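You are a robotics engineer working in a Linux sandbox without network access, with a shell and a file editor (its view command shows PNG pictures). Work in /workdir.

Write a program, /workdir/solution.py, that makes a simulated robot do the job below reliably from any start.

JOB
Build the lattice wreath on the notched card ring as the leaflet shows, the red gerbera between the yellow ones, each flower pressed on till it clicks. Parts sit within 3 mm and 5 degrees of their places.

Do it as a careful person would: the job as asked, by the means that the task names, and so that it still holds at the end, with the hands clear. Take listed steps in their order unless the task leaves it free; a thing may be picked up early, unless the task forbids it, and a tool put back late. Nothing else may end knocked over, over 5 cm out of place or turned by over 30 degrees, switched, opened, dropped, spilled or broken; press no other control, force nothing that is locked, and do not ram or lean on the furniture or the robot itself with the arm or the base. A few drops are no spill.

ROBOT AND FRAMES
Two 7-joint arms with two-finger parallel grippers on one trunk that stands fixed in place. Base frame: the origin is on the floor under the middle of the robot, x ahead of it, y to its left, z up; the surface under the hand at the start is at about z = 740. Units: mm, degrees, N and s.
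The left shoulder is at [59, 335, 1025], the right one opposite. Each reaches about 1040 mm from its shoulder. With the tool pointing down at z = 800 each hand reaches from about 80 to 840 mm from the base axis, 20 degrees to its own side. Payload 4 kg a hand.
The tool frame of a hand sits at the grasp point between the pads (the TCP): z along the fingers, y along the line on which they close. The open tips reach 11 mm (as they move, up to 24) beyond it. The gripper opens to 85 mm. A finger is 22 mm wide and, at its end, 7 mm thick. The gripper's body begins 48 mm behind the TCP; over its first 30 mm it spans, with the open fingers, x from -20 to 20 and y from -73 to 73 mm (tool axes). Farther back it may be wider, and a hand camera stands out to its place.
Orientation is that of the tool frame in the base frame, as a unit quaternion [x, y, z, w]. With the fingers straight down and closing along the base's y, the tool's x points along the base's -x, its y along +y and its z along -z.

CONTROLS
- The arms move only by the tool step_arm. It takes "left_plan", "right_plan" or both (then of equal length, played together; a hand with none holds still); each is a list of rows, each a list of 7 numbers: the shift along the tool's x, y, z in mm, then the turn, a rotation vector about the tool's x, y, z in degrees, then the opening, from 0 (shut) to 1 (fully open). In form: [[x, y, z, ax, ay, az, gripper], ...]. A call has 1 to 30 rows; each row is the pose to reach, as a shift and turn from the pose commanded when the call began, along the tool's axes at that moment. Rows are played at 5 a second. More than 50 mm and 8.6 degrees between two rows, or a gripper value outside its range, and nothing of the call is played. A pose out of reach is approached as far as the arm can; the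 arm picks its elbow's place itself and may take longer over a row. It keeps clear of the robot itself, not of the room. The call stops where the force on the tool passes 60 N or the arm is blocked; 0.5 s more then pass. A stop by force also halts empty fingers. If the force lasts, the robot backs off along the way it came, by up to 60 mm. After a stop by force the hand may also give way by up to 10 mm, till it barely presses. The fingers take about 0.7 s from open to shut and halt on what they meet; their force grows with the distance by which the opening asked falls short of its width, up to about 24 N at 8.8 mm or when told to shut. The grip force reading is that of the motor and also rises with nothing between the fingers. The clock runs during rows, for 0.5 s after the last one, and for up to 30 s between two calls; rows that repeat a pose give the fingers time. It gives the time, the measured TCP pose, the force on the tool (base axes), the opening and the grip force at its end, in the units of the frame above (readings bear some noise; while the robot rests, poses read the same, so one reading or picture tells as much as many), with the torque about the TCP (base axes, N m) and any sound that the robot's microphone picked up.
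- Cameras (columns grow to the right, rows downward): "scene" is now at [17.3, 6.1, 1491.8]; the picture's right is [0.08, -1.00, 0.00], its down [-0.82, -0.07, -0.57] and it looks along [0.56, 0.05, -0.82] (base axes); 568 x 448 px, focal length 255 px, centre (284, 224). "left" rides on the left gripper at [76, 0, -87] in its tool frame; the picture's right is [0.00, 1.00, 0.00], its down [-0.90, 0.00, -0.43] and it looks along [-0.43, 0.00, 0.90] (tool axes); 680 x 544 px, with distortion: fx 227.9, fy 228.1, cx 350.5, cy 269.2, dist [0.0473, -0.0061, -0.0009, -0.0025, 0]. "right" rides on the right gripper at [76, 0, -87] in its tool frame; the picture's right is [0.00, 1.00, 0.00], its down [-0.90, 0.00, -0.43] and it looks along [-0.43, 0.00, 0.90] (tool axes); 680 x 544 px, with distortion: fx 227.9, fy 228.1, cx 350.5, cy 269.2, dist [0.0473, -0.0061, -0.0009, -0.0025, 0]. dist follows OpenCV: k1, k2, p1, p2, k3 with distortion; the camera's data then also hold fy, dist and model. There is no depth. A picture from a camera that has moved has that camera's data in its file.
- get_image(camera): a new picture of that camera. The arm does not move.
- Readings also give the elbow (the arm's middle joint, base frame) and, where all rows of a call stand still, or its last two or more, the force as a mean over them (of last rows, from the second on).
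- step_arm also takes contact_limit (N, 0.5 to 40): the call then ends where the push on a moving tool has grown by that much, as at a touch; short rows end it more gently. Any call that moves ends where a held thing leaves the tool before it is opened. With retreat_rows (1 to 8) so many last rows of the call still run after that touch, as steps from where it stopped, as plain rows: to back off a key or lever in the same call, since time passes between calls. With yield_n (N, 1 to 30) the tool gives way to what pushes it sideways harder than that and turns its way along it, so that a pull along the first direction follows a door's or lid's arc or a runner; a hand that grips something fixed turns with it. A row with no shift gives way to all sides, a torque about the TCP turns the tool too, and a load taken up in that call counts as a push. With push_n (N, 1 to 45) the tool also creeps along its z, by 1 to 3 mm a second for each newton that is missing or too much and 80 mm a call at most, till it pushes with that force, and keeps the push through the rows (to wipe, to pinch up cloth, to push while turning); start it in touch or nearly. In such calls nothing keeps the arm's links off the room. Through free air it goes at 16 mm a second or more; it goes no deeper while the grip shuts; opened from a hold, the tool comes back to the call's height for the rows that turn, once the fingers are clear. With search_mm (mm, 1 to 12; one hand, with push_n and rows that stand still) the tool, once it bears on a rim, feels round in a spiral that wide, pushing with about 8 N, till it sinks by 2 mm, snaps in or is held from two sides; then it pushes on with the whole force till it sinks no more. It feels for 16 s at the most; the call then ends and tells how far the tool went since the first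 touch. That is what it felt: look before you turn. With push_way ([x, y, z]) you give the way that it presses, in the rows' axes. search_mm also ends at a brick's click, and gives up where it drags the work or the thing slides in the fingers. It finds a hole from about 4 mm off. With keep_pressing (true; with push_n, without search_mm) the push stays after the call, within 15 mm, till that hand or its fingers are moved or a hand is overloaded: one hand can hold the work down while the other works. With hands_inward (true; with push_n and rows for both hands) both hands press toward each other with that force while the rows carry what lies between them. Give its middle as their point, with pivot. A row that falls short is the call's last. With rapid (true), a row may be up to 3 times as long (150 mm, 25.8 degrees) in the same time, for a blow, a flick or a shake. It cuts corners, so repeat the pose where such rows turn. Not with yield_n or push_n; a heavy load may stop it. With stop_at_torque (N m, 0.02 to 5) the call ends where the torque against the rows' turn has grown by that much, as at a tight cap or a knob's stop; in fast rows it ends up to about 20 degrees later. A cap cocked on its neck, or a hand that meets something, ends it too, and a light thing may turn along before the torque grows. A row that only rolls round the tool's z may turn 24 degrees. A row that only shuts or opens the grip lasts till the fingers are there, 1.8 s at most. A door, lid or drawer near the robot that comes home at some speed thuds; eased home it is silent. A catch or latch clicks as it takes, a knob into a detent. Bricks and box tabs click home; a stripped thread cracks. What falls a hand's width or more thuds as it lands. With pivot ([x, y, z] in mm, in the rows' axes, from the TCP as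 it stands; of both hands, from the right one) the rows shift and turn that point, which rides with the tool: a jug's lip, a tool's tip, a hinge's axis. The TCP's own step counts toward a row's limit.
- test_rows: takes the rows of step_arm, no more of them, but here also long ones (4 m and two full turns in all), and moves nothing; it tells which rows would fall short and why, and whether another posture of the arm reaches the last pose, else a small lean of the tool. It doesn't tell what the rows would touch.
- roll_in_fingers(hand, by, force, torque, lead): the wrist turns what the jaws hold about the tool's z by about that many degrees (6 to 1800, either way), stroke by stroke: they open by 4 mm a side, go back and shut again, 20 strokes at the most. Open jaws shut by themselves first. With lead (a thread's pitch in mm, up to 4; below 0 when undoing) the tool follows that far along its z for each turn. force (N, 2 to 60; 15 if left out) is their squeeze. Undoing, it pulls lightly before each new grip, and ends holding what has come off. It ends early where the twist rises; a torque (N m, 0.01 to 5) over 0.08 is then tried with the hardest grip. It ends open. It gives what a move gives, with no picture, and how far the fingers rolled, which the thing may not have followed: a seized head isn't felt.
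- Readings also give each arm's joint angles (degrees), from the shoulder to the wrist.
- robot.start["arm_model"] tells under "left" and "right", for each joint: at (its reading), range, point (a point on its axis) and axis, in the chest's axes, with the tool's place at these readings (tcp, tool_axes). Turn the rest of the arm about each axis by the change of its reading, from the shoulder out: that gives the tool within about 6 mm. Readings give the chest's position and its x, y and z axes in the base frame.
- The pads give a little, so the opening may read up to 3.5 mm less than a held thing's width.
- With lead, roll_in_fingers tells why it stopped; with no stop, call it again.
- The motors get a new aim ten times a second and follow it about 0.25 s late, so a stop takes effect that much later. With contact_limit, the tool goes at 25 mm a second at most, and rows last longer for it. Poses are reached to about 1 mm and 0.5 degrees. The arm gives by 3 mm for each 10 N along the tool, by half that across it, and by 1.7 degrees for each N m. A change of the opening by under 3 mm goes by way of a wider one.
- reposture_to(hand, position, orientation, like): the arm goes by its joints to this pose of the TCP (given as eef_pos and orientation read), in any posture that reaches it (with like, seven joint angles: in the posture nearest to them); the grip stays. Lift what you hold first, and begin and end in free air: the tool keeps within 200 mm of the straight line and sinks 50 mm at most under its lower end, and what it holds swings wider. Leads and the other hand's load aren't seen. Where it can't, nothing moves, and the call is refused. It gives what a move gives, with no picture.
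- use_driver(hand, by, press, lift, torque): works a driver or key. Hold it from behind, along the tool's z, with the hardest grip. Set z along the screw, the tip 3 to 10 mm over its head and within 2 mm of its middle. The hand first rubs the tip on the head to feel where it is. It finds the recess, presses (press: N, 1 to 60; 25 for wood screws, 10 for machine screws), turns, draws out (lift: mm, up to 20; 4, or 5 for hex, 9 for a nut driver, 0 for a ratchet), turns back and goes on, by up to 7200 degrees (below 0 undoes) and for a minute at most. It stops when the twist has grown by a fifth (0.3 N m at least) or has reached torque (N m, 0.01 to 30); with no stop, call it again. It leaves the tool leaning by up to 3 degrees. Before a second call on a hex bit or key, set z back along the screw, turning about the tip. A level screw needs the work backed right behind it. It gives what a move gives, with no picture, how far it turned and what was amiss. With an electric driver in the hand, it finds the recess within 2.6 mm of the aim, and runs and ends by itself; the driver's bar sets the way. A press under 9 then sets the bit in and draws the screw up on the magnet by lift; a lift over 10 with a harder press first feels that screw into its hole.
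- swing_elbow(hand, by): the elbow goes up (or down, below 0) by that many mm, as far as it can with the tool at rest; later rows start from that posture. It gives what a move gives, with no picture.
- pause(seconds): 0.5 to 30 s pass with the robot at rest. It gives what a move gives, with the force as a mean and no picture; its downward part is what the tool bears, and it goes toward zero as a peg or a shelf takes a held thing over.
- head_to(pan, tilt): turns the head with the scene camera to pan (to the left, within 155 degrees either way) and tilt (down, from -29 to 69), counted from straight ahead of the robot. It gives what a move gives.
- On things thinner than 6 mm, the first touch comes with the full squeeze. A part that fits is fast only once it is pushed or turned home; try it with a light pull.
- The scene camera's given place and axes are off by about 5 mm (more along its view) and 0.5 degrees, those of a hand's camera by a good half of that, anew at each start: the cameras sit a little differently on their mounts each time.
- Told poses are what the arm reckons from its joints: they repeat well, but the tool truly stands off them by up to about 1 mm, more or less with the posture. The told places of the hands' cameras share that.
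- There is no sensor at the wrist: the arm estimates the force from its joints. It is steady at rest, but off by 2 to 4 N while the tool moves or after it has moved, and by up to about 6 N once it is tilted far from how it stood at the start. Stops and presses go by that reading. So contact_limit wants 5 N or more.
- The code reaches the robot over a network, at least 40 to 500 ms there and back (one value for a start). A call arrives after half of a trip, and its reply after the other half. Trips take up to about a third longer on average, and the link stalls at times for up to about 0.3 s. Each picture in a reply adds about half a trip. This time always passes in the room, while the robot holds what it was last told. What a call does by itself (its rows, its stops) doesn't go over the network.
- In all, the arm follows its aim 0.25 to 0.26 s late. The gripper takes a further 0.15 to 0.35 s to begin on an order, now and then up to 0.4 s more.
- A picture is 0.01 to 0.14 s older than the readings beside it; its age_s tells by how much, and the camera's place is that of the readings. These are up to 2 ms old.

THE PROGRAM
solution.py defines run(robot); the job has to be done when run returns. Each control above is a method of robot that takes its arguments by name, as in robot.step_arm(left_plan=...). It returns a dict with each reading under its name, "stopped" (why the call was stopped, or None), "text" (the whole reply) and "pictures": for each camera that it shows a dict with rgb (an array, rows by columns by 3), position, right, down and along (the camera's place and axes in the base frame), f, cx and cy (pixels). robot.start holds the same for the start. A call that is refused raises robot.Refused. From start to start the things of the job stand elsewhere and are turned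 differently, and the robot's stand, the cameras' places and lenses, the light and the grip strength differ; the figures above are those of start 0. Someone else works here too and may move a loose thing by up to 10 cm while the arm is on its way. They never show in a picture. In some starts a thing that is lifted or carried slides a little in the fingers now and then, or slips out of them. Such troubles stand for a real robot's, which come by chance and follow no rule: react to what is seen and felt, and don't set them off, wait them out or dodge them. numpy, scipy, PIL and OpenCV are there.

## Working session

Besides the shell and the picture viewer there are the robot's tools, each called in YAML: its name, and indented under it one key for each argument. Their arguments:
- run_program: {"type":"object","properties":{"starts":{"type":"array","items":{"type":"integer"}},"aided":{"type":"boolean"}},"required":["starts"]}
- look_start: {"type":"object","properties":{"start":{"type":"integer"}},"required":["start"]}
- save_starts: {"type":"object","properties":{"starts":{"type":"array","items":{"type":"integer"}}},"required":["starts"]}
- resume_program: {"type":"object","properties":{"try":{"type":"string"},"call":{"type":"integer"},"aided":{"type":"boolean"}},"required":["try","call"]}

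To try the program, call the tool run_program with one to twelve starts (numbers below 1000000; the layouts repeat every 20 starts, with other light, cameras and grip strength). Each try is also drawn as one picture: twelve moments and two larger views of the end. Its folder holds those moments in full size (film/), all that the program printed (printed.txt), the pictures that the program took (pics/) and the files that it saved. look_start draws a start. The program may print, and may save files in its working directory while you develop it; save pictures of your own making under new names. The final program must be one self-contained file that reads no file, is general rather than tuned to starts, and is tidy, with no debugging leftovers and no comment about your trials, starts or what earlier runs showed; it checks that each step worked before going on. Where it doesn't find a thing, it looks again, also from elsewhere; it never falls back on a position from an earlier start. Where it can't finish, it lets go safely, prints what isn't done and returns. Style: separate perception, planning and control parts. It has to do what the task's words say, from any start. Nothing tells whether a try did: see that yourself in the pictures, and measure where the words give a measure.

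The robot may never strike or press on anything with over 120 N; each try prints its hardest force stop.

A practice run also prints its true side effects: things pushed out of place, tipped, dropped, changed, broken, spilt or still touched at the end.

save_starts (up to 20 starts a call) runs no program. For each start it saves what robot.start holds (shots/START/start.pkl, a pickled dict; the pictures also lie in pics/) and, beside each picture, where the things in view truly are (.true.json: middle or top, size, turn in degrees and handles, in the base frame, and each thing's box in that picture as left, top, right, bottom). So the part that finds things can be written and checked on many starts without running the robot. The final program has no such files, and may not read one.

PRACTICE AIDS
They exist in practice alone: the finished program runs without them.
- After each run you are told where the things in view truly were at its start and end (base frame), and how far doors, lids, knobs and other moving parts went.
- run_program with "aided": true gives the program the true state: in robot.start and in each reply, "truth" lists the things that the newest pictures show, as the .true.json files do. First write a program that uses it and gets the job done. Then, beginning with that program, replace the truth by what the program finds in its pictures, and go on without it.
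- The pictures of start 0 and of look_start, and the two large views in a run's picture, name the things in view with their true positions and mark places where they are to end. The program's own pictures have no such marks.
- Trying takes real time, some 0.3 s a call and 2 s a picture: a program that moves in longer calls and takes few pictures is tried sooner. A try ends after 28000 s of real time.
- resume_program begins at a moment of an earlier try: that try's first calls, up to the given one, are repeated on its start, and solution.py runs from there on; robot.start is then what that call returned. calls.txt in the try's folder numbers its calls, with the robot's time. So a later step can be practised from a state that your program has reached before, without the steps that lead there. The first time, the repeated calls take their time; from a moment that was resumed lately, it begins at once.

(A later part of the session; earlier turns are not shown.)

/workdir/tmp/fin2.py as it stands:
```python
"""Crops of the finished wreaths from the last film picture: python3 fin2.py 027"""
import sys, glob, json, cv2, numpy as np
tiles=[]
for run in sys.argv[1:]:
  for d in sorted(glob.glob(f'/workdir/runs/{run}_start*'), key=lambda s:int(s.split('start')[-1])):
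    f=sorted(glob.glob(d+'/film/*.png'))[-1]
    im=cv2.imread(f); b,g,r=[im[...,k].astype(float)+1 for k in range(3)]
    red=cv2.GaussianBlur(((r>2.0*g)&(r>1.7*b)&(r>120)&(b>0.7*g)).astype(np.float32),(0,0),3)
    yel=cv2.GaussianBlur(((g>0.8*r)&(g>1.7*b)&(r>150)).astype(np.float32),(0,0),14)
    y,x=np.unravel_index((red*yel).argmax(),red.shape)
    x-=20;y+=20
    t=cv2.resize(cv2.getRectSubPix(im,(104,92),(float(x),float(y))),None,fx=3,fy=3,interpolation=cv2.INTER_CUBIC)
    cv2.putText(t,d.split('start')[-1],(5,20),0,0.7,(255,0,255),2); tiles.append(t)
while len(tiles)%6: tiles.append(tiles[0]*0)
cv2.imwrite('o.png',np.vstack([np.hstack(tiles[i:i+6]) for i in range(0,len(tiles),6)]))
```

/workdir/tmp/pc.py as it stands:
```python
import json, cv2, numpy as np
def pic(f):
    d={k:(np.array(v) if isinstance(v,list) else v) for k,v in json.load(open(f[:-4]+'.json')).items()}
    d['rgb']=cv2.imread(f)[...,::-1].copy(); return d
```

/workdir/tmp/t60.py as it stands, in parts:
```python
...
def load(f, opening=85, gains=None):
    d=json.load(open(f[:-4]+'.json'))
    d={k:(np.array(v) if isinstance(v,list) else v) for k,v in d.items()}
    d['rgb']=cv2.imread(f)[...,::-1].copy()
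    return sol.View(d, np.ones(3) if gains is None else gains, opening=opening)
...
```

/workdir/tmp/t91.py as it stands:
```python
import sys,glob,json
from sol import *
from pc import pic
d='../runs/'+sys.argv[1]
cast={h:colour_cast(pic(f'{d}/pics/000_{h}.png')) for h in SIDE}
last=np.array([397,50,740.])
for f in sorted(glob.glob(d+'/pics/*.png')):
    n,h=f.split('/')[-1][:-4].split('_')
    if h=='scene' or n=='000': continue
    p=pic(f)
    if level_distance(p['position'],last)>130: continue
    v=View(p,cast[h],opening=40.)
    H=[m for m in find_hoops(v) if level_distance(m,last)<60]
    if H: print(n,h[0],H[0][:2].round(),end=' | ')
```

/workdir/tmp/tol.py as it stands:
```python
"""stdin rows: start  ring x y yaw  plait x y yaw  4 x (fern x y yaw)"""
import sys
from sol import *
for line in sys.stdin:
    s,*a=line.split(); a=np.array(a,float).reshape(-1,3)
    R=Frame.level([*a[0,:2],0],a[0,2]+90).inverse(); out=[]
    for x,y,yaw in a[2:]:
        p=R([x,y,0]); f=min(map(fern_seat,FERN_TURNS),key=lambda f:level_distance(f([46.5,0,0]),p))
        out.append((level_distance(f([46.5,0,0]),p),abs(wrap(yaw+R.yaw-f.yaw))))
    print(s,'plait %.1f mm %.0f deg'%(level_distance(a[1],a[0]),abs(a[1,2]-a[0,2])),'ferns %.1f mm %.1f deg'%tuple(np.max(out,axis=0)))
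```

run_program:
  starts: [2052,2053,2054,2055,2056,2057,2058,2059,2060,2061,2062,2063]

```text
start 2052: the program ran to its end; ended at 695 s after 405 calls; force stops 0; side effects: none; picture: runs/042_start2052/film.png
truly, at the start (base frame, mm): notched card ring middle [537.0, 44.0, 766.0], turned -89.0 degrees; long lattice stick middle [517.0, -143.0, 757.0], turned -1.0 degrees; long lattice stick middle [516.0, -170.0, 757.0], turned -1.0 degrees; long lattice stick middle [516.0, -197.0, 757.0], turned -1.0 degrees; short lattice stick middle [513.0, -305.0, 757.0], turned -1.0 degrees; short lattice stick middle [513.0, -332.0, 757.0], turned -1.0 degrees; long lattice stick middle [515.0, -224.0, 757.0], turned -1.0 degrees; long lattice stick middle [514.0, -251.0, 757.0], turned -1.0 degrees; long lattice stick middle [514.0, -278.0, 757.0], turned -1.0 degrees; short lattice stick middle [777.0, -225.0, 743.0], turned 49.0 degrees; short lattice stick middle [536.0, -471.0, 746.0], turned -77.0 degrees; bronze plait middle [553.0, 389.0, 747.0], turned -94.0 degrees; fern sprig middle [745.0, 171.0, 744.0], turned 91.0 degrees; fern sprig middle [728.0, 21.0, 744.0], turned -82.0 degrees; fern sprig middle [769.0, -195.0, 744.0], turned 32.0 degrees; fern sprig middle [717.0, -366.0, 744.0], turned 163.0 degrees
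truly, at the end (base frame, mm): notched card ring middle [542.0, 33.0, 766.0], turned -87.0 degrees; long lattice stick middle [543.0, 33.0, 748.0], turned 93.0 degrees; long lattice stick middle [580.0, 35.0, 748.0], turned -87.0 degrees; long lattice stick middle [504.0, 31.0, 748.0], turned 93.0 degrees; short lattice stick middle [619.0, 36.0, 748.0], turned -87.0 degrees; short lattice stick middle [467.0, 29.0, 748.0], turned 93.0 degrees; long lattice stick middle [543.0, 33.0, 755.0], turned 3.0 degrees; long lattice stick middle [545.0, -5.0, 755.0], turned 3.0 degrees; long lattice stick middle [541.0, 71.0, 755.0], turned 3.0 degrees; short lattice stick middle [539.0, 109.0, 755.0], turned 3.0 degrees; short lattice stick middle [547.0, -43.0, 755.0], turned -177.0 degrees; bronze plait middle [543.0, 33.0, 767.0], turned -87.0 degrees; fern sprig middle [522.0, 161.0, 778.0], turned 19.0 degrees; fern sprig middle [413.0, 40.0, 778.0], turned -104.0 degrees; fern sprig middle [667.0, 67.0, 778.0], turned 96.0 degrees; fern sprig middle [522.0, -96.0, 778.0], turned -179.0 degrees
The wreath is built.

start 2053: the program ran to its end; ended at 659 s after 401 calls; force stops 0; side effects: none; picture: runs/042_start2053/film.png
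truly, at the start (base frame, mm): notched card ring middle [485.0, 142.0, 766.0], turned -90.0 degrees; long lattice stick middle [487.0, -49.0, 757.0], turned -1.0 degrees; long lattice stick middle [486.0, -76.0, 757.0], turned -1.0 degrees; long lattice stick middle [486.0, -103.0, 757.0], turned -1.0 degrees; short lattice stick middle [679.0, -377.0, 743.0], turned 112.0 degrees; short lattice stick middle [752.0, -274.0, 743.0], turned 74.0 degrees; long lattice stick middle [485.0, -130.0, 757.0], turned -1.0 degrees; long lattice stick middle [485.0, -157.0, 757.0], turned -1.0 degrees; long lattice stick middle [484.0, -184.0, 757.0], turned -1.0 degrees; short lattice stick middle [473.0, -403.0, 743.0], turned 161.0 degrees; short lattice stick middle [482.0, -292.0, 757.0], turned -1.0 degrees; bronze plait middle [486.0, 488.0, 747.0], turned -90.0 degrees; fern sprig middle [721.0, 414.0, 744.0], turned 44.0 degrees; fern sprig middle [700.0, 81.0, 744.0], turned 93.0 degrees; fern sprig middle [702.0, -59.0, 744.0], turned 118.0 degrees; fern sprig middle [666.0, -273.0, 744.0], turned 108.0 degrees
truly, at the end (base frame, mm): notched card ring middle [481.0, 141.0, 766.0], turned -89.0 degrees; long lattice stick middle [482.0, 103.0, 755.0], turned 1.0 degrees; long lattice stick middle [480.0, 179.0, 755.0], turned -179.0 degrees; long lattice stick middle [481.0, 142.0, 748.0], turned -89.0 degrees; short lattice stick middle [482.0, 66.0, 755.0], turned 1.0 degrees; short lattice stick middle [480.0, 217.0, 755.0], turned -179.0 degrees; long lattice stick middle [519.0, 142.0, 748.0], turned -89.0 degrees; long lattice stick middle [443.0, 142.0, 748.0], turned 91.0 degrees; long lattice stick middle [481.0, 141.0, 755.0], turned -179.0 degrees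; short lattice stick middle [405.0, 141.0, 748.0], turned -89.0 degrees; short lattice stick middle [557.0, 143.0, 748.0], turned -89.0 degrees; bronze plait middle [482.0, 142.0, 767.0], turned -89.0 degrees; fern sprig middle [607.0, 170.0, 778.0], turned 93.0 degrees; fern sprig middle [466.0, 270.0, 778.0], turned 17.0 degrees; fern sprig middle [455.0, 14.0, 778.0], turned 178.0 degrees; fern sprig middle [352.0, 153.0, 778.0], turned -105.0 degrees
The wreath is built.

start 2054: the program ran to its end; ended at 709 s after 443 calls; force stops 0; side effects: none; picture: runs/042_start2054/film.png
truly, at the start (base frame, mm): notched card ring middle [382.0, 145.0, 766.0], turned -89.0 degrees; long lattice stick middle [376.0, -38.0, 757.0], turned 4.0 degrees; long lattice stick middle [378.0, -65.0, 757.0], turned 4.0 degrees; long lattice stick middle [380.0, -92.0, 757.0], turned 4.0 degrees; short lattice stick middle [387.0, -200.0, 757.0], turned 4.0 degrees; short lattice stick middle [636.0, -139.0, 743.0], turned 106.0 degrees; long lattice stick middle [381.0, -119.0, 757.0], turned 4.0 degrees; long lattice stick middle [383.0, -146.0, 757.0], turned 4.0 degrees; long lattice stick middle [385.0, -173.0, 757.0], turned 4.0 degrees; short lattice stick middle [390.0, -253.0, 757.0], turned 4.0 degrees; short lattice stick middle [344.0, -377.0, 743.0], turned -161.0 degrees; bronze plait middle [401.0, 482.0, 747.0], turned -89.0 degrees; fern sprig middle [667.0, 302.0, 744.0], turned 87.0 degrees; fern sprig middle [601.0, 86.0, 744.0], turned -72.0 degrees; fern sprig middle [638.0, -59.0, 749.0], turned -16.0 degrees; fern sprig middle [557.0, -291.0, 744.0], turned -86.0 degrees
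truly, at the end (base frame, mm): notched card ring middle [382.0, 147.0, 766.0], turned -89.0 degrees; long lattice stick middle [383.0, 109.0, 755.0], turned 1.0 degrees; long lattice stick middle [381.0, 185.0, 755.0], turned 1.0 degrees; long lattice stick middle [382.0, 147.0, 748.0], turned 91.0 degrees; short lattice stick middle [458.0, 149.0, 748.0], turned 91.0 degrees; short lattice stick middle [384.0, 71.0, 755.0], turned -179.0 degrees; long lattice stick middle [421.0, 148.0, 748.0], turned 91.0 degrees; long lattice stick middle [345.0, 146.0, 748.0], turned 91.0 degrees; long lattice stick middle [383.0, 147.0, 755.0], turned 1.0 degrees; short lattice stick middle [306.0, 145.0, 748.0], turned 91.0 degrees; short lattice stick middle [382.0, 223.0, 755.0], turned 1.0 degrees; bronze plait middle [383.0, 146.0, 767.0], turned -89.0 degrees; fern sprig middle [358.0, 20.0, 778.0], turned 179.0 degrees; fern sprig middle [509.0, 177.0, 778.0], turned 93.0 degrees; fern sprig middle [367.0, 275.0, 778.0], turned 17.0 degrees; fern sprig middle [253.0, 158.0, 778.0], turned -106.0 degrees
Trouble with a fern: it slipped out of the fingers
Trouble with a fern: it slipped out of the fingers
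The wreath is built.

start 2055: the program ran to its end; ended at 685 s after 415 calls; force stops 0; side effects: none; picture: runs/042_start2055/film.png
truly, at the start (base frame, mm): notched card ring middle [497.0, 50.0, 766.0], turned -90.0 degrees; long lattice stick middle [464.0, -156.0, 757.0], turned 0.0 degrees; long lattice stick middle [464.0, -183.0, 757.0], turned 0.0 degrees; long lattice stick middle [464.0, -210.0, 757.0], turned 0.0 degrees; short lattice stick middle [680.0, -222.0, 743.0], turned -104.0 degrees; short lattice stick middle [463.0, -345.0, 757.0], turned 0.0 degrees; long lattice stick middle [464.0, -237.0, 757.0], turned 0.0 degrees; long lattice stick middle [464.0, -264.0, 757.0], turned 0.0 degrees; long lattice stick middle [464.0, -291.0, 757.0], turned 0.0 degrees; short lattice stick middle [463.0, -372.0, 757.0], turned 0.0 degrees; short lattice stick middle [618.0, -462.0, 743.0], turned 11.0 degrees; bronze plait middle [507.0, 393.0, 747.0], turned -97.0 degrees; fern sprig middle [711.0, 149.0, 744.0], turned -60.0 degrees; fern sprig middle [714.0, -94.0, 747.0], turned 118.0 degrees; fern sprig middle [734.0, -233.0, 744.0], turned 8.0 degrees; fern sprig middle [722.0, -364.0, 744.0], turned -94.0 degrees
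truly, at the end (base frame, mm): notched card ring middle [496.0, 44.0, 766.0], turned -89.0 degrees; long lattice stick middle [496.0, 44.0, 748.0], turned 91.0 degrees; long lattice stick middle [534.0, 45.0, 748.0], turned -89.0 degrees; long lattice stick middle [458.0, 44.0, 748.0], turned 91.0 degrees; short lattice stick middle [572.0, 45.0, 748.0], turned -89.0 degrees; short lattice stick middle [420.0, 43.0, 748.0], turned 91.0 degrees; long lattice stick middle [496.0, 44.0, 755.0], turned 1.0 degrees; long lattice stick middle [497.0, 6.0, 755.0], turned 1.0 degrees; long lattice stick middle [495.0, 82.0, 755.0], turned 1.0 degrees; short lattice stick middle [498.0, -31.0, 755.0], turned 1.0 degrees; short lattice stick middle [495.0, 120.0, 755.0], turned 1.0 degrees; bronze plait middle [497.0, 44.0, 767.0], turned -89.0 degrees; fern sprig middle [367.0, 55.0, 778.0], turned -105.0 degrees; fern sprig middle [622.0, 74.0, 778.0], turned 94.0 degrees; fern sprig middle [481.0, 172.0, 778.0], turned 17.0 degrees; fern sprig middle [471.0, -83.0, 778.0], turned 180.0 degrees
Trouble with a fern: it slipped out of the fingers
The wreath is built.

start 2056: the program ran to its end; ended at 683 s after 433 calls; force stops 0; side effects: none; picture: runs/042_start2056/film.png
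truly, at the start (base frame, mm): notched card ring middle [447.0, 50.0, 766.0], turned -90.0 degrees; long lattice stick middle [421.0, -134.0, 757.0], turned -2.0 degrees; long lattice stick middle [420.0, -161.0, 757.0], turned -2.0 degrees; long lattice stick middle [419.0, -188.0, 757.0], turned -2.0 degrees; short lattice stick middle [416.0, -296.0, 757.0], turned -2.0 degrees; short lattice stick middle [657.0, -299.0, 743.0], turned 90.0 degrees; long lattice stick middle [419.0, -215.0, 757.0], turned -2.0 degrees; long lattice stick middle [418.0, -242.0, 757.0], turned -2.0 degrees; long lattice stick middle [417.0, -269.0, 757.0], turned -2.0 degrees; short lattice stick middle [488.0, -485.0, 743.0], turned 8.0 degrees; short lattice stick middle [414.0, -377.0, 757.0], turned -2.0 degrees; bronze plait middle [447.0, 375.0, 747.0], turned -90.0 degrees; fern sprig middle [658.0, 173.0, 744.0], turned -118.0 degrees; fern sprig middle [666.0, 6.0, 744.0], turned -49.0 degrees; fern sprig middle [597.0, -187.0, 744.0], turned -83.0 degrees; fern sprig middle [728.0, -228.0, 744.0], turned -166.0 degrees
truly, at the end (base frame, mm): notched card ring middle [448.0, 52.0, 766.0], turned -89.0 degrees; long lattice stick middle [448.0, 52.0, 748.0], turned 91.0 degrees; long lattice stick middle [486.0, 53.0, 748.0], turned 91.0 degrees; long lattice stick middle [410.0, 52.0, 748.0], turned 91.0 degrees; short lattice stick middle [372.0, 51.0, 748.0], turned 91.0 degrees; short lattice stick middle [524.0, 53.0, 748.0], turned 91.0 degrees; long lattice stick middle [448.0, 52.0, 755.0], turned 1.0 degrees; long lattice stick middle [449.0, 14.0, 755.0], turned 1.0 degrees; long lattice stick middle [447.0, 90.0, 755.0], turned 1.0 degrees; short lattice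 stick middle [449.0, -24.0, 755.0], turned 1.0 degrees; short lattice stick middle [447.0, 128.0, 755.0], turned 1.0 degrees; bronze plait middle [449.0, 53.0, 767.0], turned -89.0 degrees; fern sprig middle [574.0, 82.0, 778.0], turned 93.0 degrees; fern sprig middle [318.0, 63.0, 778.0], turned -105.0 degrees; fern sprig middle [433.0, 182.0, 778.0], turned 17.0 degrees; fern sprig middle [422.0, -75.0, 778.0], turned 179.0 degrees
Trouble with the plait: something is in the way of the fingers
The wreath is built.

start 2057: the program ran to its end; ended at 631 s after 396 calls; force stops 0; side effects: none; picture: runs/042_start2057/film.png
truly, at the start (base frame, mm): notched card ring middle [497.0, 50.0, 766.0], turned -90.0 degrees; long lattice stick middle [488.0, -143.0, 757.0], turned 0.0 degrees; long lattice stick middle [488.0, -170.0, 757.0], turned 0.0 degrees; long lattice stick middle [488.0, -197.0, 757.0], turned 0.0 degrees; short lattice stick middle [569.0, -491.0, 743.0], turned -17.0 degrees; short lattice stick middle [488.0, -332.0, 757.0], turned 0.0 degrees; long lattice stick middle [488.0, -224.0, 757.0], turned 0.0 degrees; long lattice stick middle [488.0, -251.0, 757.0], turned 0.0 degrees; long lattice stick middle [488.0, -278.0, 757.0], turned 0.0 degrees; short lattice stick middle [737.0, -357.0, 746.0], turned -76.0 degrees; short lattice stick middle [488.0, -386.0, 757.0], turned 0.0 degrees; bronze plait middle [497.0, 375.0, 747.0], turned -90.0 degrees; fern sprig middle [729.0, 143.0, 744.0], turned -104.0 degrees; fern sprig middle [731.0, -98.0, 744.0], turned -44.0 degrees; fern sprig middle [732.0, -260.0, 744.0], turned -89.0 degrees; fern sprig middle [651.0, -273.0, 744.0], turned -83.0 degrees
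truly, at the end (base frame, mm): notched card ring middle [491.0, 49.0, 766.0], turned -88.0 degrees; long lattice stick middle [491.0, 49.0, 748.0], turned 92.0 degrees; long lattice stick middle [529.0, 50.0, 748.0], turned -88.0 degrees; long lattice stick middle [453.0, 48.0, 748.0], turned 92.0 degrees; short lattice stick middle [489.0, 125.0, 755.0], turned 2.0 degrees; short lattice stick middle [567.0, 51.0, 748.0], turned -88.0 degrees; long lattice stick middle [490.0, 49.0, 755.0], turned 2.0 degrees; long lattice stick middle [492.0, 11.0, 755.0], turned 2.0 degrees; long lattice stick middle [490.0, 87.0, 755.0], turned 2.0 degrees; short lattice stick middle [493.0, -27.0, 755.0], turned -178.0 degrees; short lattice stick middle [415.0, 47.0, 748.0], turned 92.0 degrees; bronze plait middle [491.0, 48.0, 767.0], turned -88.0 degrees; fern sprig middle [361.0, 58.0, 778.0], turned -105.0 degrees; fern sprig middle [616.0, 79.0, 778.0], turned 94.0 degrees; fern sprig middle [467.0, -79.0, 778.0], turned -180.0 degrees; fern sprig middle [474.0, 178.0, 778.0], turned 18.0 degrees
The wreath is built.

start 2058: the program ran to its end; ended at 629 s after 394 calls; force stops 0; side effects: none; picture: runs/042_start2058/film.png
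truly, at the start (base frame, mm): notched card ring middle [497.0, 0.0, 766.0], turned -90.0 degrees; long lattice stick middle [474.0, -184.0, 757.0], turned -3.0 degrees; long lattice stick middle [473.0, -211.0, 757.0], turned -3.0 degrees; long lattice stick middle [471.0, -238.0, 757.0], turned -3.0 degrees; short lattice stick middle [466.0, -346.0, 757.0], turned -3.0 degrees; short lattice stick middle [772.0, -336.0, 747.0], turned 26.0 degrees; long lattice stick middle [470.0, -265.0, 757.0], turned -3.0 degrees; long lattice stick middle [469.0, -292.0, 757.0], turned -3.0 degrees; long lattice stick middle [467.0, -319.0, 757.0], turned -3.0 degrees; short lattice stick middle [488.0, -520.0, 743.0], turned 174.0 degrees; short lattice stick middle [462.0, -427.0, 757.0], turned -3.0 degrees; bronze plait middle [479.0, 351.0, 747.0], turned -92.0 degrees; fern sprig middle [705.0, 169.0, 744.0], turned -82.0 degrees; fern sprig middle [717.0, -20.0, 744.0], turned -66.0 degrees; fern sprig middle [716.0, -191.0, 744.0], turned -177.0 degrees; fern sprig middle [775.0, -326.0, 744.0], turned 80.0 degrees
truly, at the end (base frame, mm): notched card ring middle [499.0, 6.0, 766.0], turned -89.0 degrees; long lattice stick middle [499.0, 5.0, 748.0], turned 91.0 degrees; long lattice stick middle [537.0, 6.0, 748.0], turned 92.0 degrees; long lattice stick middle [461.0, 5.0, 748.0], turned 91.0 degrees; short lattice stick middle [574.0, 8.0, 748.0], turned 91.0 degrees; short lattice stick middle [497.0, 81.0, 755.0], turned -179.0 degrees; long lattice stick middle [499.0, 5.0, 755.0], turned 1.0 degrees; long lattice stick middle [500.0, -33.0, 755.0], turned 2.0 degrees; long lattice stick middle [498.0, 44.0, 755.0], turned 1.0 degrees; short lattice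 stick middle [501.0, -70.0, 755.0], turned -178.0 degrees; short lattice stick middle [423.0, 3.0, 748.0], turned 91.0 degrees; bronze plait middle [499.0, 7.0, 767.0], turned -89.0 degrees; fern sprig middle [369.0, 15.0, 778.0], turned -105.0 degrees; fern sprig middle [625.0, 36.0, 778.0], turned 94.0 degrees; fern sprig middle [475.0, -122.0, 778.0], turned -180.0 degrees; fern sprig middle [482.0, 135.0, 778.0], turned 18.0 degrees
The wreath is built.

start 2059: the program ran to its end; ended at 720 s after 446 calls; force stops 0; side effects: none; picture: runs/042_start2059/film.png
truly, at the start (base frame, mm): notched card ring middle [447.0, -50.0, 766.0], turned -90.0 degrees; long lattice stick middle [424.0, -233.0, 757.0], turned -4.0 degrees; long lattice stick middle [422.0, -260.0, 757.0], turned -4.0 degrees; long lattice stick middle [420.0, -287.0, 757.0], turned -4.0 degrees; short lattice stick middle [393.0, -598.0, 743.0], turned 11.0 degrees; short lattice stick middle [708.0, -404.0, 747.0], turned -49.0 degrees; long lattice stick middle [418.0, -314.0, 757.0], turned -4.0 degrees; long lattice stick middle [417.0, -341.0, 757.0], turned -4.0 degrees; long lattice stick middle [415.0, -368.0, 757.0], turned -4.0 degrees; short lattice stick middle [409.0, -449.0, 757.0], turned -4.0 degrees; short lattice stick middle [407.0, -476.0, 757.0], turned -4.0 degrees; bronze plait middle [434.0, 281.0, 747.0], turned -88.0 degrees; fern sprig middle [649.0, 283.0, 744.0], turned 57.0 degrees; fern sprig middle [674.0, -127.0, 744.0], turned -128.0 degrees; fern sprig middle [589.0, -268.0, 744.0], turned -69.0 degrees; fern sprig middle [727.0, -373.0, 744.0], turned 33.0 degrees
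truly, at the end (base frame, mm): notched card ring middle [449.0, -44.0, 766.0], turned -89.0 degrees; long lattice stick middle [449.0, -43.0, 748.0], turned 91.0 degrees; long lattice stick middle [487.0, -43.0, 748.0], turned 91.0 degrees; long lattice stick middle [411.0, -45.0, 748.0], turned 91.0 degrees; short lattice stick middle [451.0, -119.0, 755.0], turned 1.0 degrees; short lattice stick middle [525.0, -41.0, 748.0], turned -89.0 degrees; long lattice stick middle [449.0, -43.0, 755.0], turned 1.0 degrees; long lattice stick middle [450.0, -81.0, 755.0], turned 1.0 degrees; long lattice stick middle [448.0, -6.0, 755.0], turned 2.0 degrees; short lattice stick middle [448.0, 32.0, 755.0], turned 2.0 degrees; short lattice stick middle [373.0, -45.0, 748.0], turned 91.0 degrees; bronze plait middle [449.0, -43.0, 767.0], turned -89.0 degrees; fern sprig middle [319.0, -34.0, 778.0], turned -105.0 degrees; fern sprig middle [575.0, -13.0, 778.0], turned 94.0 degrees; fern sprig middle [433.0, 85.0, 778.0], turned 18.0 degrees; fern sprig middle [425.0, -171.0, 778.0], turned 180.0 degrees
Trouble with the plait: it slipped out of the fingers
Trouble with the plait: it slipped out of the fingers
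Trouble with a fern: it slipped out of the fingers
The wreath is built.

start 2060: the program ran to its end; ended at 756 s after 459 calls; force stops 0; side effects: none; picture: runs/042_start2060/film.png
truly, at the start (base frame, mm): notched card ring middle [397.0, 50.0, 766.0], turned -90.0 degrees; long lattice stick middle [365.0, -127.0, 757.0], turned 1.0 degrees; long lattice stick middle [366.0, -154.0, 757.0], turned 1.0 degrees; long lattice stick middle [366.0, -181.0, 757.0], turned 1.0 degrees; short lattice stick middle [369.0, -289.0, 757.0], turned 1.0 degrees; short lattice stick middle [635.0, -183.0, 743.0], turned 111.0 degrees; long lattice stick middle [367.0, -208.0, 757.0], turned 1.0 degrees; long lattice stick middle [368.0, -235.0, 757.0], turned 1.0 degrees; long lattice stick middle [368.0, -262.0, 757.0], turned 1.0 degrees; short lattice stick middle [370.0, -343.0, 757.0], turned 1.0 degrees; short lattice stick middle [441.0, -473.0, 743.0], turned 166.0 degrees; bronze plait middle [405.0, 377.0, 747.0], turned -89.0 degrees; fern sprig middle [601.0, 145.0, 744.0], turned 90.0 degrees; fern sprig middle [669.0, -1.0, 744.0], turned -87.0 degrees; fern sprig middle [597.0, -142.0, 749.0], turned -169.0 degrees; fern sprig middle [637.0, -280.0, 744.0], turned 153.0 degrees
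truly, at the end (base frame, mm): notched card ring middle [395.0, 56.0, 766.0], turned -89.0 degrees; long lattice stick middle [395.0, 57.0, 748.0], turned 91.0 degrees; long lattice stick middle [433.0, 57.0, 748.0], turned 91.0 degrees; long lattice stick middle [357.0, 56.0, 748.0], turned 91.0 degrees; short lattice stick middle [319.0, 54.0, 748.0], turned 91.0 degrees; short lattice stick middle [471.0, 58.0, 748.0], turned 91.0 degrees; long lattice stick middle [394.0, 55.0, 755.0], turned -179.0 degrees; long lattice stick middle [395.0, 18.0, 755.0], turned -179.0 degrees; long lattice stick middle [394.0, 94.0, 755.0], turned -179.0 degrees; short lattice stick middle [393.0, 132.0, 755.0], turned 1.0 degrees; short lattice stick middle [396.0, -20.0, 755.0], turned -179.0 degrees; bronze plait middle [395.0, 56.0, 767.0], turned -89.0 degrees; fern sprig middle [520.0, 85.0, 778.0], turned 94.0 degrees; fern sprig middle [371.0, -70.0, 778.0], turned 177.0 degrees; fern sprig middle [379.0, 185.0, 778.0], turned 17.0 degrees; fern sprig middle [267.0, 67.0, 778.0], turned -104.0 degrees
Trouble with a fern: it slipped out of the fingers
The wreath is built.

start 2061: the program ran to its end; ended at 1097 s after 587 calls; force stops 0; side effects: none; picture: runs/042_start2061/film.png
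truly, at the start (base frame, mm): notched card ring middle [447.0, -18.0, 766.0], turned -90.0 degrees; long lattice stick middle [429.0, -227.0, 757.0], turned -5.0 degrees; long lattice stick middle [426.0, -254.0, 757.0], turned -5.0 degrees; long lattice stick middle [424.0, -281.0, 757.0], turned -5.0 degrees; short lattice stick middle [414.0, -388.0, 757.0], turned -5.0 degrees; short lattice stick middle [411.0, -415.0, 757.0], turned -5.0 degrees; long lattice stick middle [421.0, -308.0, 757.0], turned -5.0 degrees; long lattice stick middle [419.0, -335.0, 757.0], turned -5.0 degrees; long lattice stick middle [416.0, -362.0, 757.0], turned -5.0 degrees; short lattice stick middle [702.0, -292.0, 743.0], turned -155.0 degrees; short lattice stick middle [624.0, -502.0, 743.0], turned 178.0 degrees; bronze plait middle [428.0, 344.0, 747.0], turned -88.0 degrees; fern sprig middle [651.0, 113.0, 744.0], turned -106.0 degrees; fern sprig middle [651.0, -38.0, 744.0], turned -71.0 degrees; fern sprig middle [720.0, -314.0, 744.0], turned 26.0 degrees; fern sprig middle [630.0, -435.0, 744.0], turned -14.0 degrees
truly, at the end (base frame, mm): notched card ring middle [375.0, -25.0, 766.0], turned -78.0 degrees; long lattice stick middle [376.0, -26.0, 748.0], turned 102.0 degrees; long lattice stick middle [413.0, -18.0, 748.0], turned 102.0 degrees; long lattice stick middle [338.0, -32.0, 748.0], turned 102.0 degrees; short lattice stick middle [301.0, -40.0, 748.0], turned 102.0 degrees; short lattice stick middle [391.0, -99.0, 755.0], turned 12.0 degrees; long lattice stick middle [375.0, -25.0, 755.0], turned 12.0 degrees; long lattice stick middle [383.0, -62.0, 755.0], turned 12.0 degrees; long lattice stick middle [367.0, 13.0, 755.0], turned 12.0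 degrees; short lattice stick middle [450.0, -9.0, 748.0], turned -78.0 degrees; short lattice stick middle [359.0, 50.0, 755.0], turned -168.0 degrees; bronze plait middle [375.0, -26.0, 767.0], turned -78.0 degrees; fern sprig middle [375.0, -155.0, 778.0], turned -169.0 degrees; fern sprig middle [494.0, 28.0, 778.0], turned 104.0 degrees; fern sprig middle [246.0, -39.0, 778.0], turned -95.0 degrees; fern sprig middle [336.0, 98.0, 778.0], turned 28.0 degrees
Trouble with a short stick: something is in the way of the fingers
Trouble with the plait: it slipped out of the fingers
Trouble with a fern: something is in the way of the fingers
Trouble with a fern: it isn't where it was seen
Trouble with a fern: something is in the way of the fingers
Trouble with a fern: the fingers closed to 0 mm, not 16
Trouble with a yellow flower: out of reach
The wreath is built.

start 2062: the program ran to its end; ended at 707 s after 426 calls; force stops 0; side effects: none; picture: runs/042_start2062/film.png
truly, at the start (base frame, mm): notched card ring middle [497.0, 100.0, 766.0], turned -90.0 degrees; long lattice stick middle [479.0, -86.0, 757.0], turned 0.0 degrees; long lattice stick middle [479.0, -113.0, 757.0], turned 0.0 degrees; long lattice stick middle [479.0, -140.0, 757.0], turned 0.0 degrees; short lattice stick middle [478.0, -248.0, 757.0], turned 0.0 degrees; short lattice stick middle [478.0, -275.0, 757.0], turned 0.0 degrees; long lattice stick middle [479.0, -167.0, 757.0], turned 0.0 degrees; long lattice stick middle [478.0, -194.0, 757.0], turned 0.0 degrees; long lattice stick middle [478.0, -221.0, 757.0], turned 0.0 degrees; short lattice stick middle [442.0, -412.0, 743.0], turned -7.0 degrees; short lattice stick middle [815.0, -236.0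, 747.0], turned -163.0 degrees; bronze plait middle [483.0, 439.0, 747.0], turned -89.0 degrees; fern sprig middle [688.0, 219.0, 744.0], turned 100.0 degrees; fern sprig middle [718.0, 27.0, 744.0], turned 110.0 degrees; fern sprig middle [701.0, -113.0, 744.0], turned -160.0 degrees; fern sprig middle [753.0, -256.0, 744.0], turned 175.0 degrees
truly, at the end (base frame, mm): notched card ring middle [448.0, 92.0, 766.0], turned -88.0 degrees; long lattice stick middle [445.0, 130.0, 755.0], turned 2.0 degrees; long lattice stick middle [447.0, 92.0, 748.0], turned 92.0 degrees; long lattice stick middle [485.0, 93.0, 748.0], turned 92.0 degrees; short lattice stick middle [523.0, 94.0, 748.0], turned 92.0 degrees; short lattice stick middle [372.0, 90.0, 748.0], turned 92.0 degrees; long lattice stick middle [409.0, 91.0, 748.0], turned 92.0 degrees; long lattice stick middle [447.0, 92.0, 755.0], turned 2.0 degrees; long lattice stick middle [448.0, 55.0, 755.0], turned 2.0 degrees; short lattice stick middle [450.0, 17.0, 755.0], turned 2.0 degrees; short lattice stick middle [445.0, 168.0, 755.0], turned -178.0 degrees; bronze plait middle [448.0, 92.0, 767.0], turned -88.0 degrees; fern sprig middle [573.0, 123.0, 778.0], turned 94.0 degrees; fern sprig middle [430.0, 220.0, 778.0], turned 18.0 degrees; fern sprig middle [317.0, 101.0, 778.0], turned -105.0 degrees; fern sprig middle [424.0, -36.0, 778.0], turned -179.0 degrees
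Trouble with a fern: it slipped out of the fingers
The wreath is built.

start 2063: the program ran to its end; ended at 726 s after 424 calls; force stops 0; side effects: none; picture: runs/042_start2063/film.png
truly, at the start (base frame, mm): notched card ring middle [486.0, -2.0, 766.0], turned -89.0 degrees; long lattice stick middle [466.0, -184.0, 757.0], turned 1.0 degrees; long lattice stick middle [467.0, -211.0, 757.0], turned 1.0 degrees; long lattice stick middle [467.0, -238.0, 757.0], turned 1.0 degrees; short lattice stick middle [470.0, -346.0, 757.0], turned 1.0 degrees; short lattice stick middle [529.0, -511.0, 743.0], turned 9.0 degrees; long lattice stick middle [468.0, -265.0, 757.0], turned 1.0 degrees; long lattice stick middle [469.0, -292.0, 757.0], turned 1.0 degrees; long lattice stick middle [469.0, -319.0, 757.0], turned 1.0 degrees; short lattice stick middle [706.0, -378.0, 743.0], turned -90.0 degrees; short lattice stick middle [472.0, -427.0, 757.0], turned 1.0 degrees; bronze plait middle [487.0, 345.0, 747.0], turned -87.0 degrees; fern sprig middle [704.0, 138.0, 744.0], turned -86.0 degrees; fern sprig middle [700.0, -19.0, 744.0], turned -94.0 degrees; fern sprig middle [708.0, -159.0, 744.0], turned -120.0 degrees; fern sprig middle [741.0, -339.0, 748.0], turned 32.0 degrees
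truly, at the end (base frame, mm): notched card ring middle [482.0, -7.0, 766.0], turned -87.0 degrees; long lattice stick middle [481.0, -8.0, 748.0], turned 93.0 degrees; long lattice stick middle [519.0, -6.0, 748.0], turned 93.0 degrees; long lattice stick middle [443.0, -9.0, 748.0], turned 93.0 degrees; short lattice stick middle [558.0, -4.0, 748.0], turned 93.0 degrees; short lattice stick middle [484.0, -83.0, 755.0], turned 3.0 degrees; long lattice stick middle [480.0, -8.0, 755.0], turned 3.0 degrees; long lattice stick middle [482.0, -46.0, 755.0], turned 3.0 degrees; long lattice stick middle [479.0, 31.0, 755.0], turned 3.0 degrees; short lattice stick middle [477.0, 69.0, 755.0], turned -177.0 degrees; short lattice stick middle [405.0, -11.0, 748.0], turned 92.0 degrees; bronze plait middle [481.0, -8.0, 767.0], turned -87.0 degrees; fern sprig middle [351.0, 0.0, 778.0], turned -104.0 degrees; fern sprig middle [460.0, -137.0, 778.0], turned -178.0 degrees; fern sprig middle [461.0, 121.0, 778.0], turned 19.0 degrees; fern sprig middle [606.0, 26.0, 778.0], turned 95.0 degrees
Trouble with a white flower: the fingers closed to 0 mm, not 44
The wreath is built.
```

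```bash
cd /workdir/tmp; python3 fin2.py 042; python3 tol.py <<'EOF'
2052 542 33 -87 543 33 -87 522 161 19 413 40 -104 667 67 96 522 -96 -179
2053 481 141 -89 482 142 -89 607 170 93 466 270 17 455 14 178 352 153 -105
2054 382 147 -89 383 146 -89 358 20 179 509 177 93 367 275 17 253 158 -106
2055 496 44 -89 497 44 -89 367 55 -105 622 74 94 481 172 17 471 -83 180
2056 448 52 -89 449 53 -89 574 82 93 318 63 -105 433 182 17 422 -75 179
2057 491 49 -88 491 48 -88 361 58 -105 616 79 94 467 -79 -180 474 178 18
2058 499 6 -89 499 7 -89 369 15 -105 625 36 94 475 -122 -180 482 135 18
2059 449 -44 -89 449 -43 -89 319 -34 -105 575 -13 94 433 85 18 425 -171 180
2060 395 56 -89 395 56 -89 520 85 94 371 -70 177 379 185 17 267 67 -104
2061 375 -25 -78 375 -26 -78 375 -155 -169 494 28 104 246 -39 -95 336 98 28
2062 448 92 -88 448 92 -88 573 123 94 430 220 18 317 101 -105 424 -36 -179
2063 482 -7 -87 481 -8 -87 351 0 -104 460 -137 -178 461 121 19 606 26 95
EOF
sed -i 's/^last=.*/last=np.array([float(sys.argv[2]),float(sys.argv[3]),740.])/; s/level_distance(m,last)<60/level_distance(m,last)<110/' t91.py; python3 t91.py 042_start2061 420 -20; echo; python3 t91.py 042_start2062 470 100
```

```text
2052 plait 1.0 mm 0 deg ferns 0.9 mm 1.2 deg
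2053 plait 1.4 mm 0 deg ferns 1.1 mm 1.2 deg
2054 plait 1.4 mm 0 deg ferns 1.2 mm 0.8 deg
2055 plait 1.0 mm 0 deg ferns 1.2 mm 1.2 deg
2056 plait 1.4 mm 0 deg ferns 1.1 mm 0.2 deg
2057 plait 1.0 mm 0 deg ferns 2.0 mm 0.8 deg
2058 plait 1.0 mm 0 deg ferns 2.1 mm 1.2 deg
2059 plait 1.0 mm 0 deg ferns 1.6 mm 1.2 deg
2060 plait 0.0 mm 0 deg ferns 1.9 mm 2.2 deg
2061 plait 1.0 mm 0 deg ferns 1.2 mm 0.8 deg
2062 plait 0.0 mm 0 deg ferns 1.3 mm 0.8 deg
2063 plait 1.4 mm 0 deg ferns 2.2 mm 0.8 deg
009 l [444. -15.] | 014 l [446. -16.] | 017 l [447. -14.] | 019 l [445. -19.] | 022 l [445. -21.] | 026 l [447. -18.] | 032 r [444. -13.] | 037 r [445. -13.] | 039 r [447.  -9.] | 042 r [451. -18.] | 044 r [453. -22.] | 048 r [443. -20.] | 065 r [449. -15.] | 072 r [449. -21.] | 085 r [450. -13.] | 092 r [450. -20.] | 104 r [450. -14.] | 111 r [447. -17.] | 134 r [389.  -5.] | 138 r [383. -29.] | 145 r [380. -28.] | 164 r [384. -19.] | 176 r [382. -26.] | 182 r [385. -25.] | 193 r [383. -24.] | 200 r [376. -27.] | 211 r [380. -28.] | 217 r [378. -26.] | 228 r [386. -21.] | 235 r [380. -28.] | 248 r [375. -26.] | 255 r [382. -25.] | 280 r [383. -26.] | 292 l [380. -28.] | 294 l [379. -28.] | 
011 l [500.  97.] | 016 l [453.  95.] | 018 l [457.  95.] | 021 l [452.  98.] | 023 l [452.  99.] | 027 l [452.  97.] | 033 r [444.  99.] | 038 r [445.  98.] | 040 r [452. 104.] | 043 r [456. 100.] | 045 r [460.  94.] | 048 r [454.  89.] | 053 r [455.  96.] | 064 r [456. 102.] | 074 r [455.  96.] | 084 r [454. 103.] | 091 r [454.  95.] | 103 r [457. 102.] | 110 r [454. 100.] | 122 r [455. 101.] | 129 r [458.  99.] | 147 r [455.  97.] | 158 r [458.  96.] | 165 r [449.  95.] | 176 r [458.  94.] | 183 r [447.  95.] | 196 r [455.  98.] | 199 r [457.  93.] | 207 r [458.  94.] | 214 r [447.  93.] | 227 r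 [457.  95.] | 234 r [448.  94.] | 245 r [454.  94.] | 251 r [450.  93.] | 265 r [452.  95.] | 292 l [457.  95.] | 294 l [460.  95.] | 
```

View /workdir/tmp/o.png

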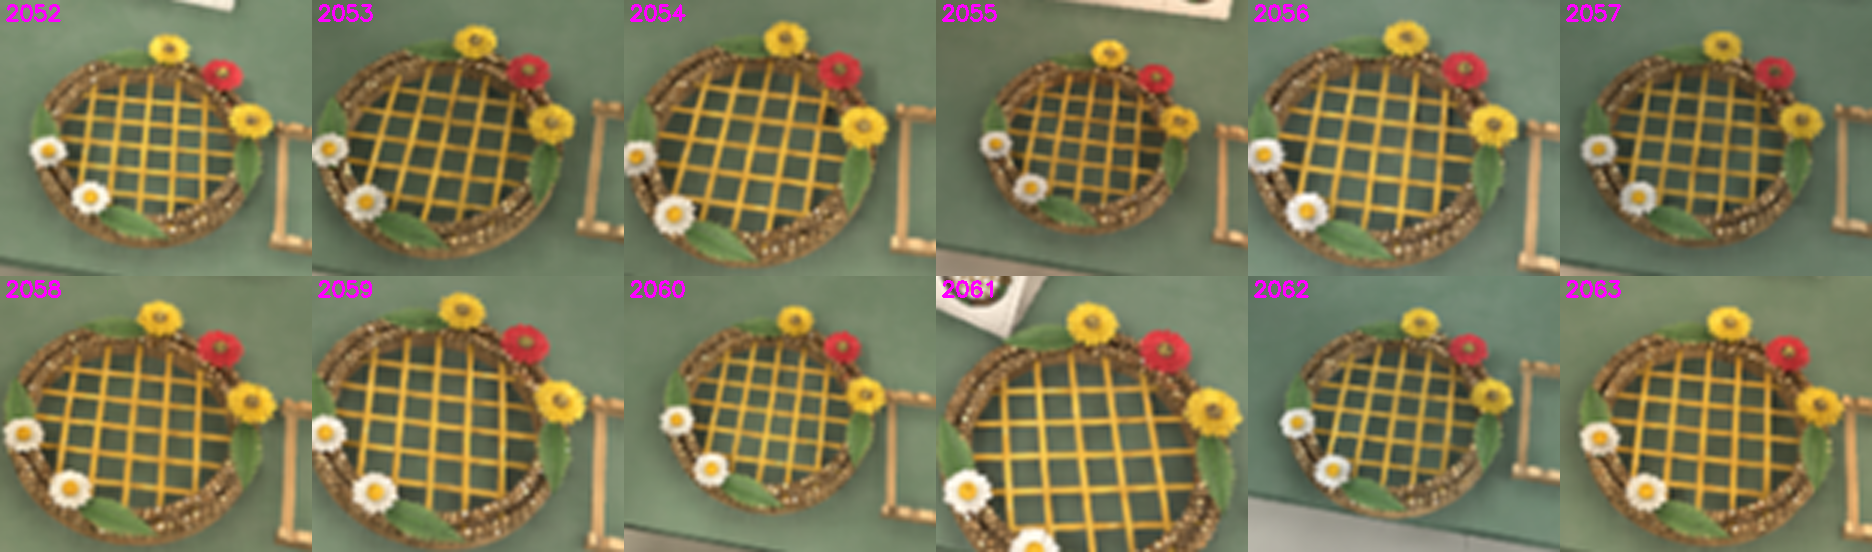

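View /workdir/runs/042_start2061/film.png

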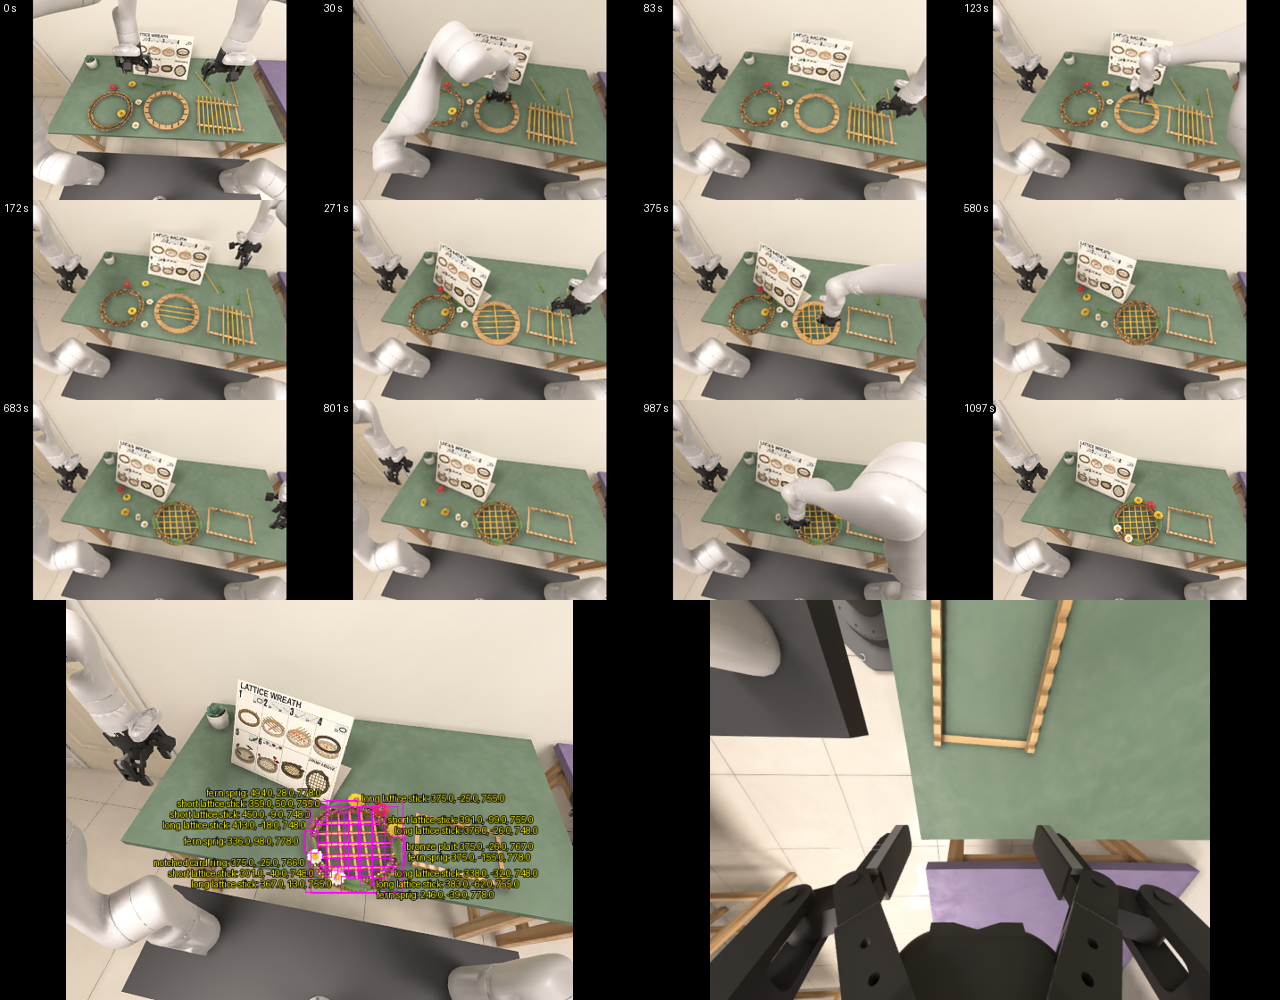

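```bash
cd /workdir/tmp; cat > mont.py <<'EOF'
"""python3 mont.py RUNFOLDER a b [cols] [scale]: the program's pictures numbered a..b -> o.png"""
import sys,glob,cv2,json,numpy as np
d='../runs/'+sys.argv[1]; a,b=int(sys.argv[2]),int(sys.argv[3]); n=int(sys.argv[4]) if len(sys.argv)>4 else 4; s=float(sys.argv[5]) if len(sys.argv)>5 else .55
I=[]
for f in sorted(glob.glob(d+'/pics/*.png')):
    k=int(f.split('/')[-1].split('_')[0])
    if a<=k<=b:
        im=cv2.resize(cv2.imread(f),(int(680*s),int(544*s)),interpolation=cv2.INTER_AREA); p=np.round(json.load(open(f[:-4]+'.json'))['position']).astype(int)
        cv2.putText(im,f"{f.split('/')[-1][:5]} {p}",(4,im.shape[0]-8),0,.5,(255,0,255),1); I.append(im)
I+=[I[0]*0]*(-len(I)%n)
cv2.imwrite('o.png',np.vstack([np.hstack(I[i:i+n]) for i in range(0,len(I),n)]))
EOF
python3 mont.py 042_start2061 104 140
```

```text
(no output)
```

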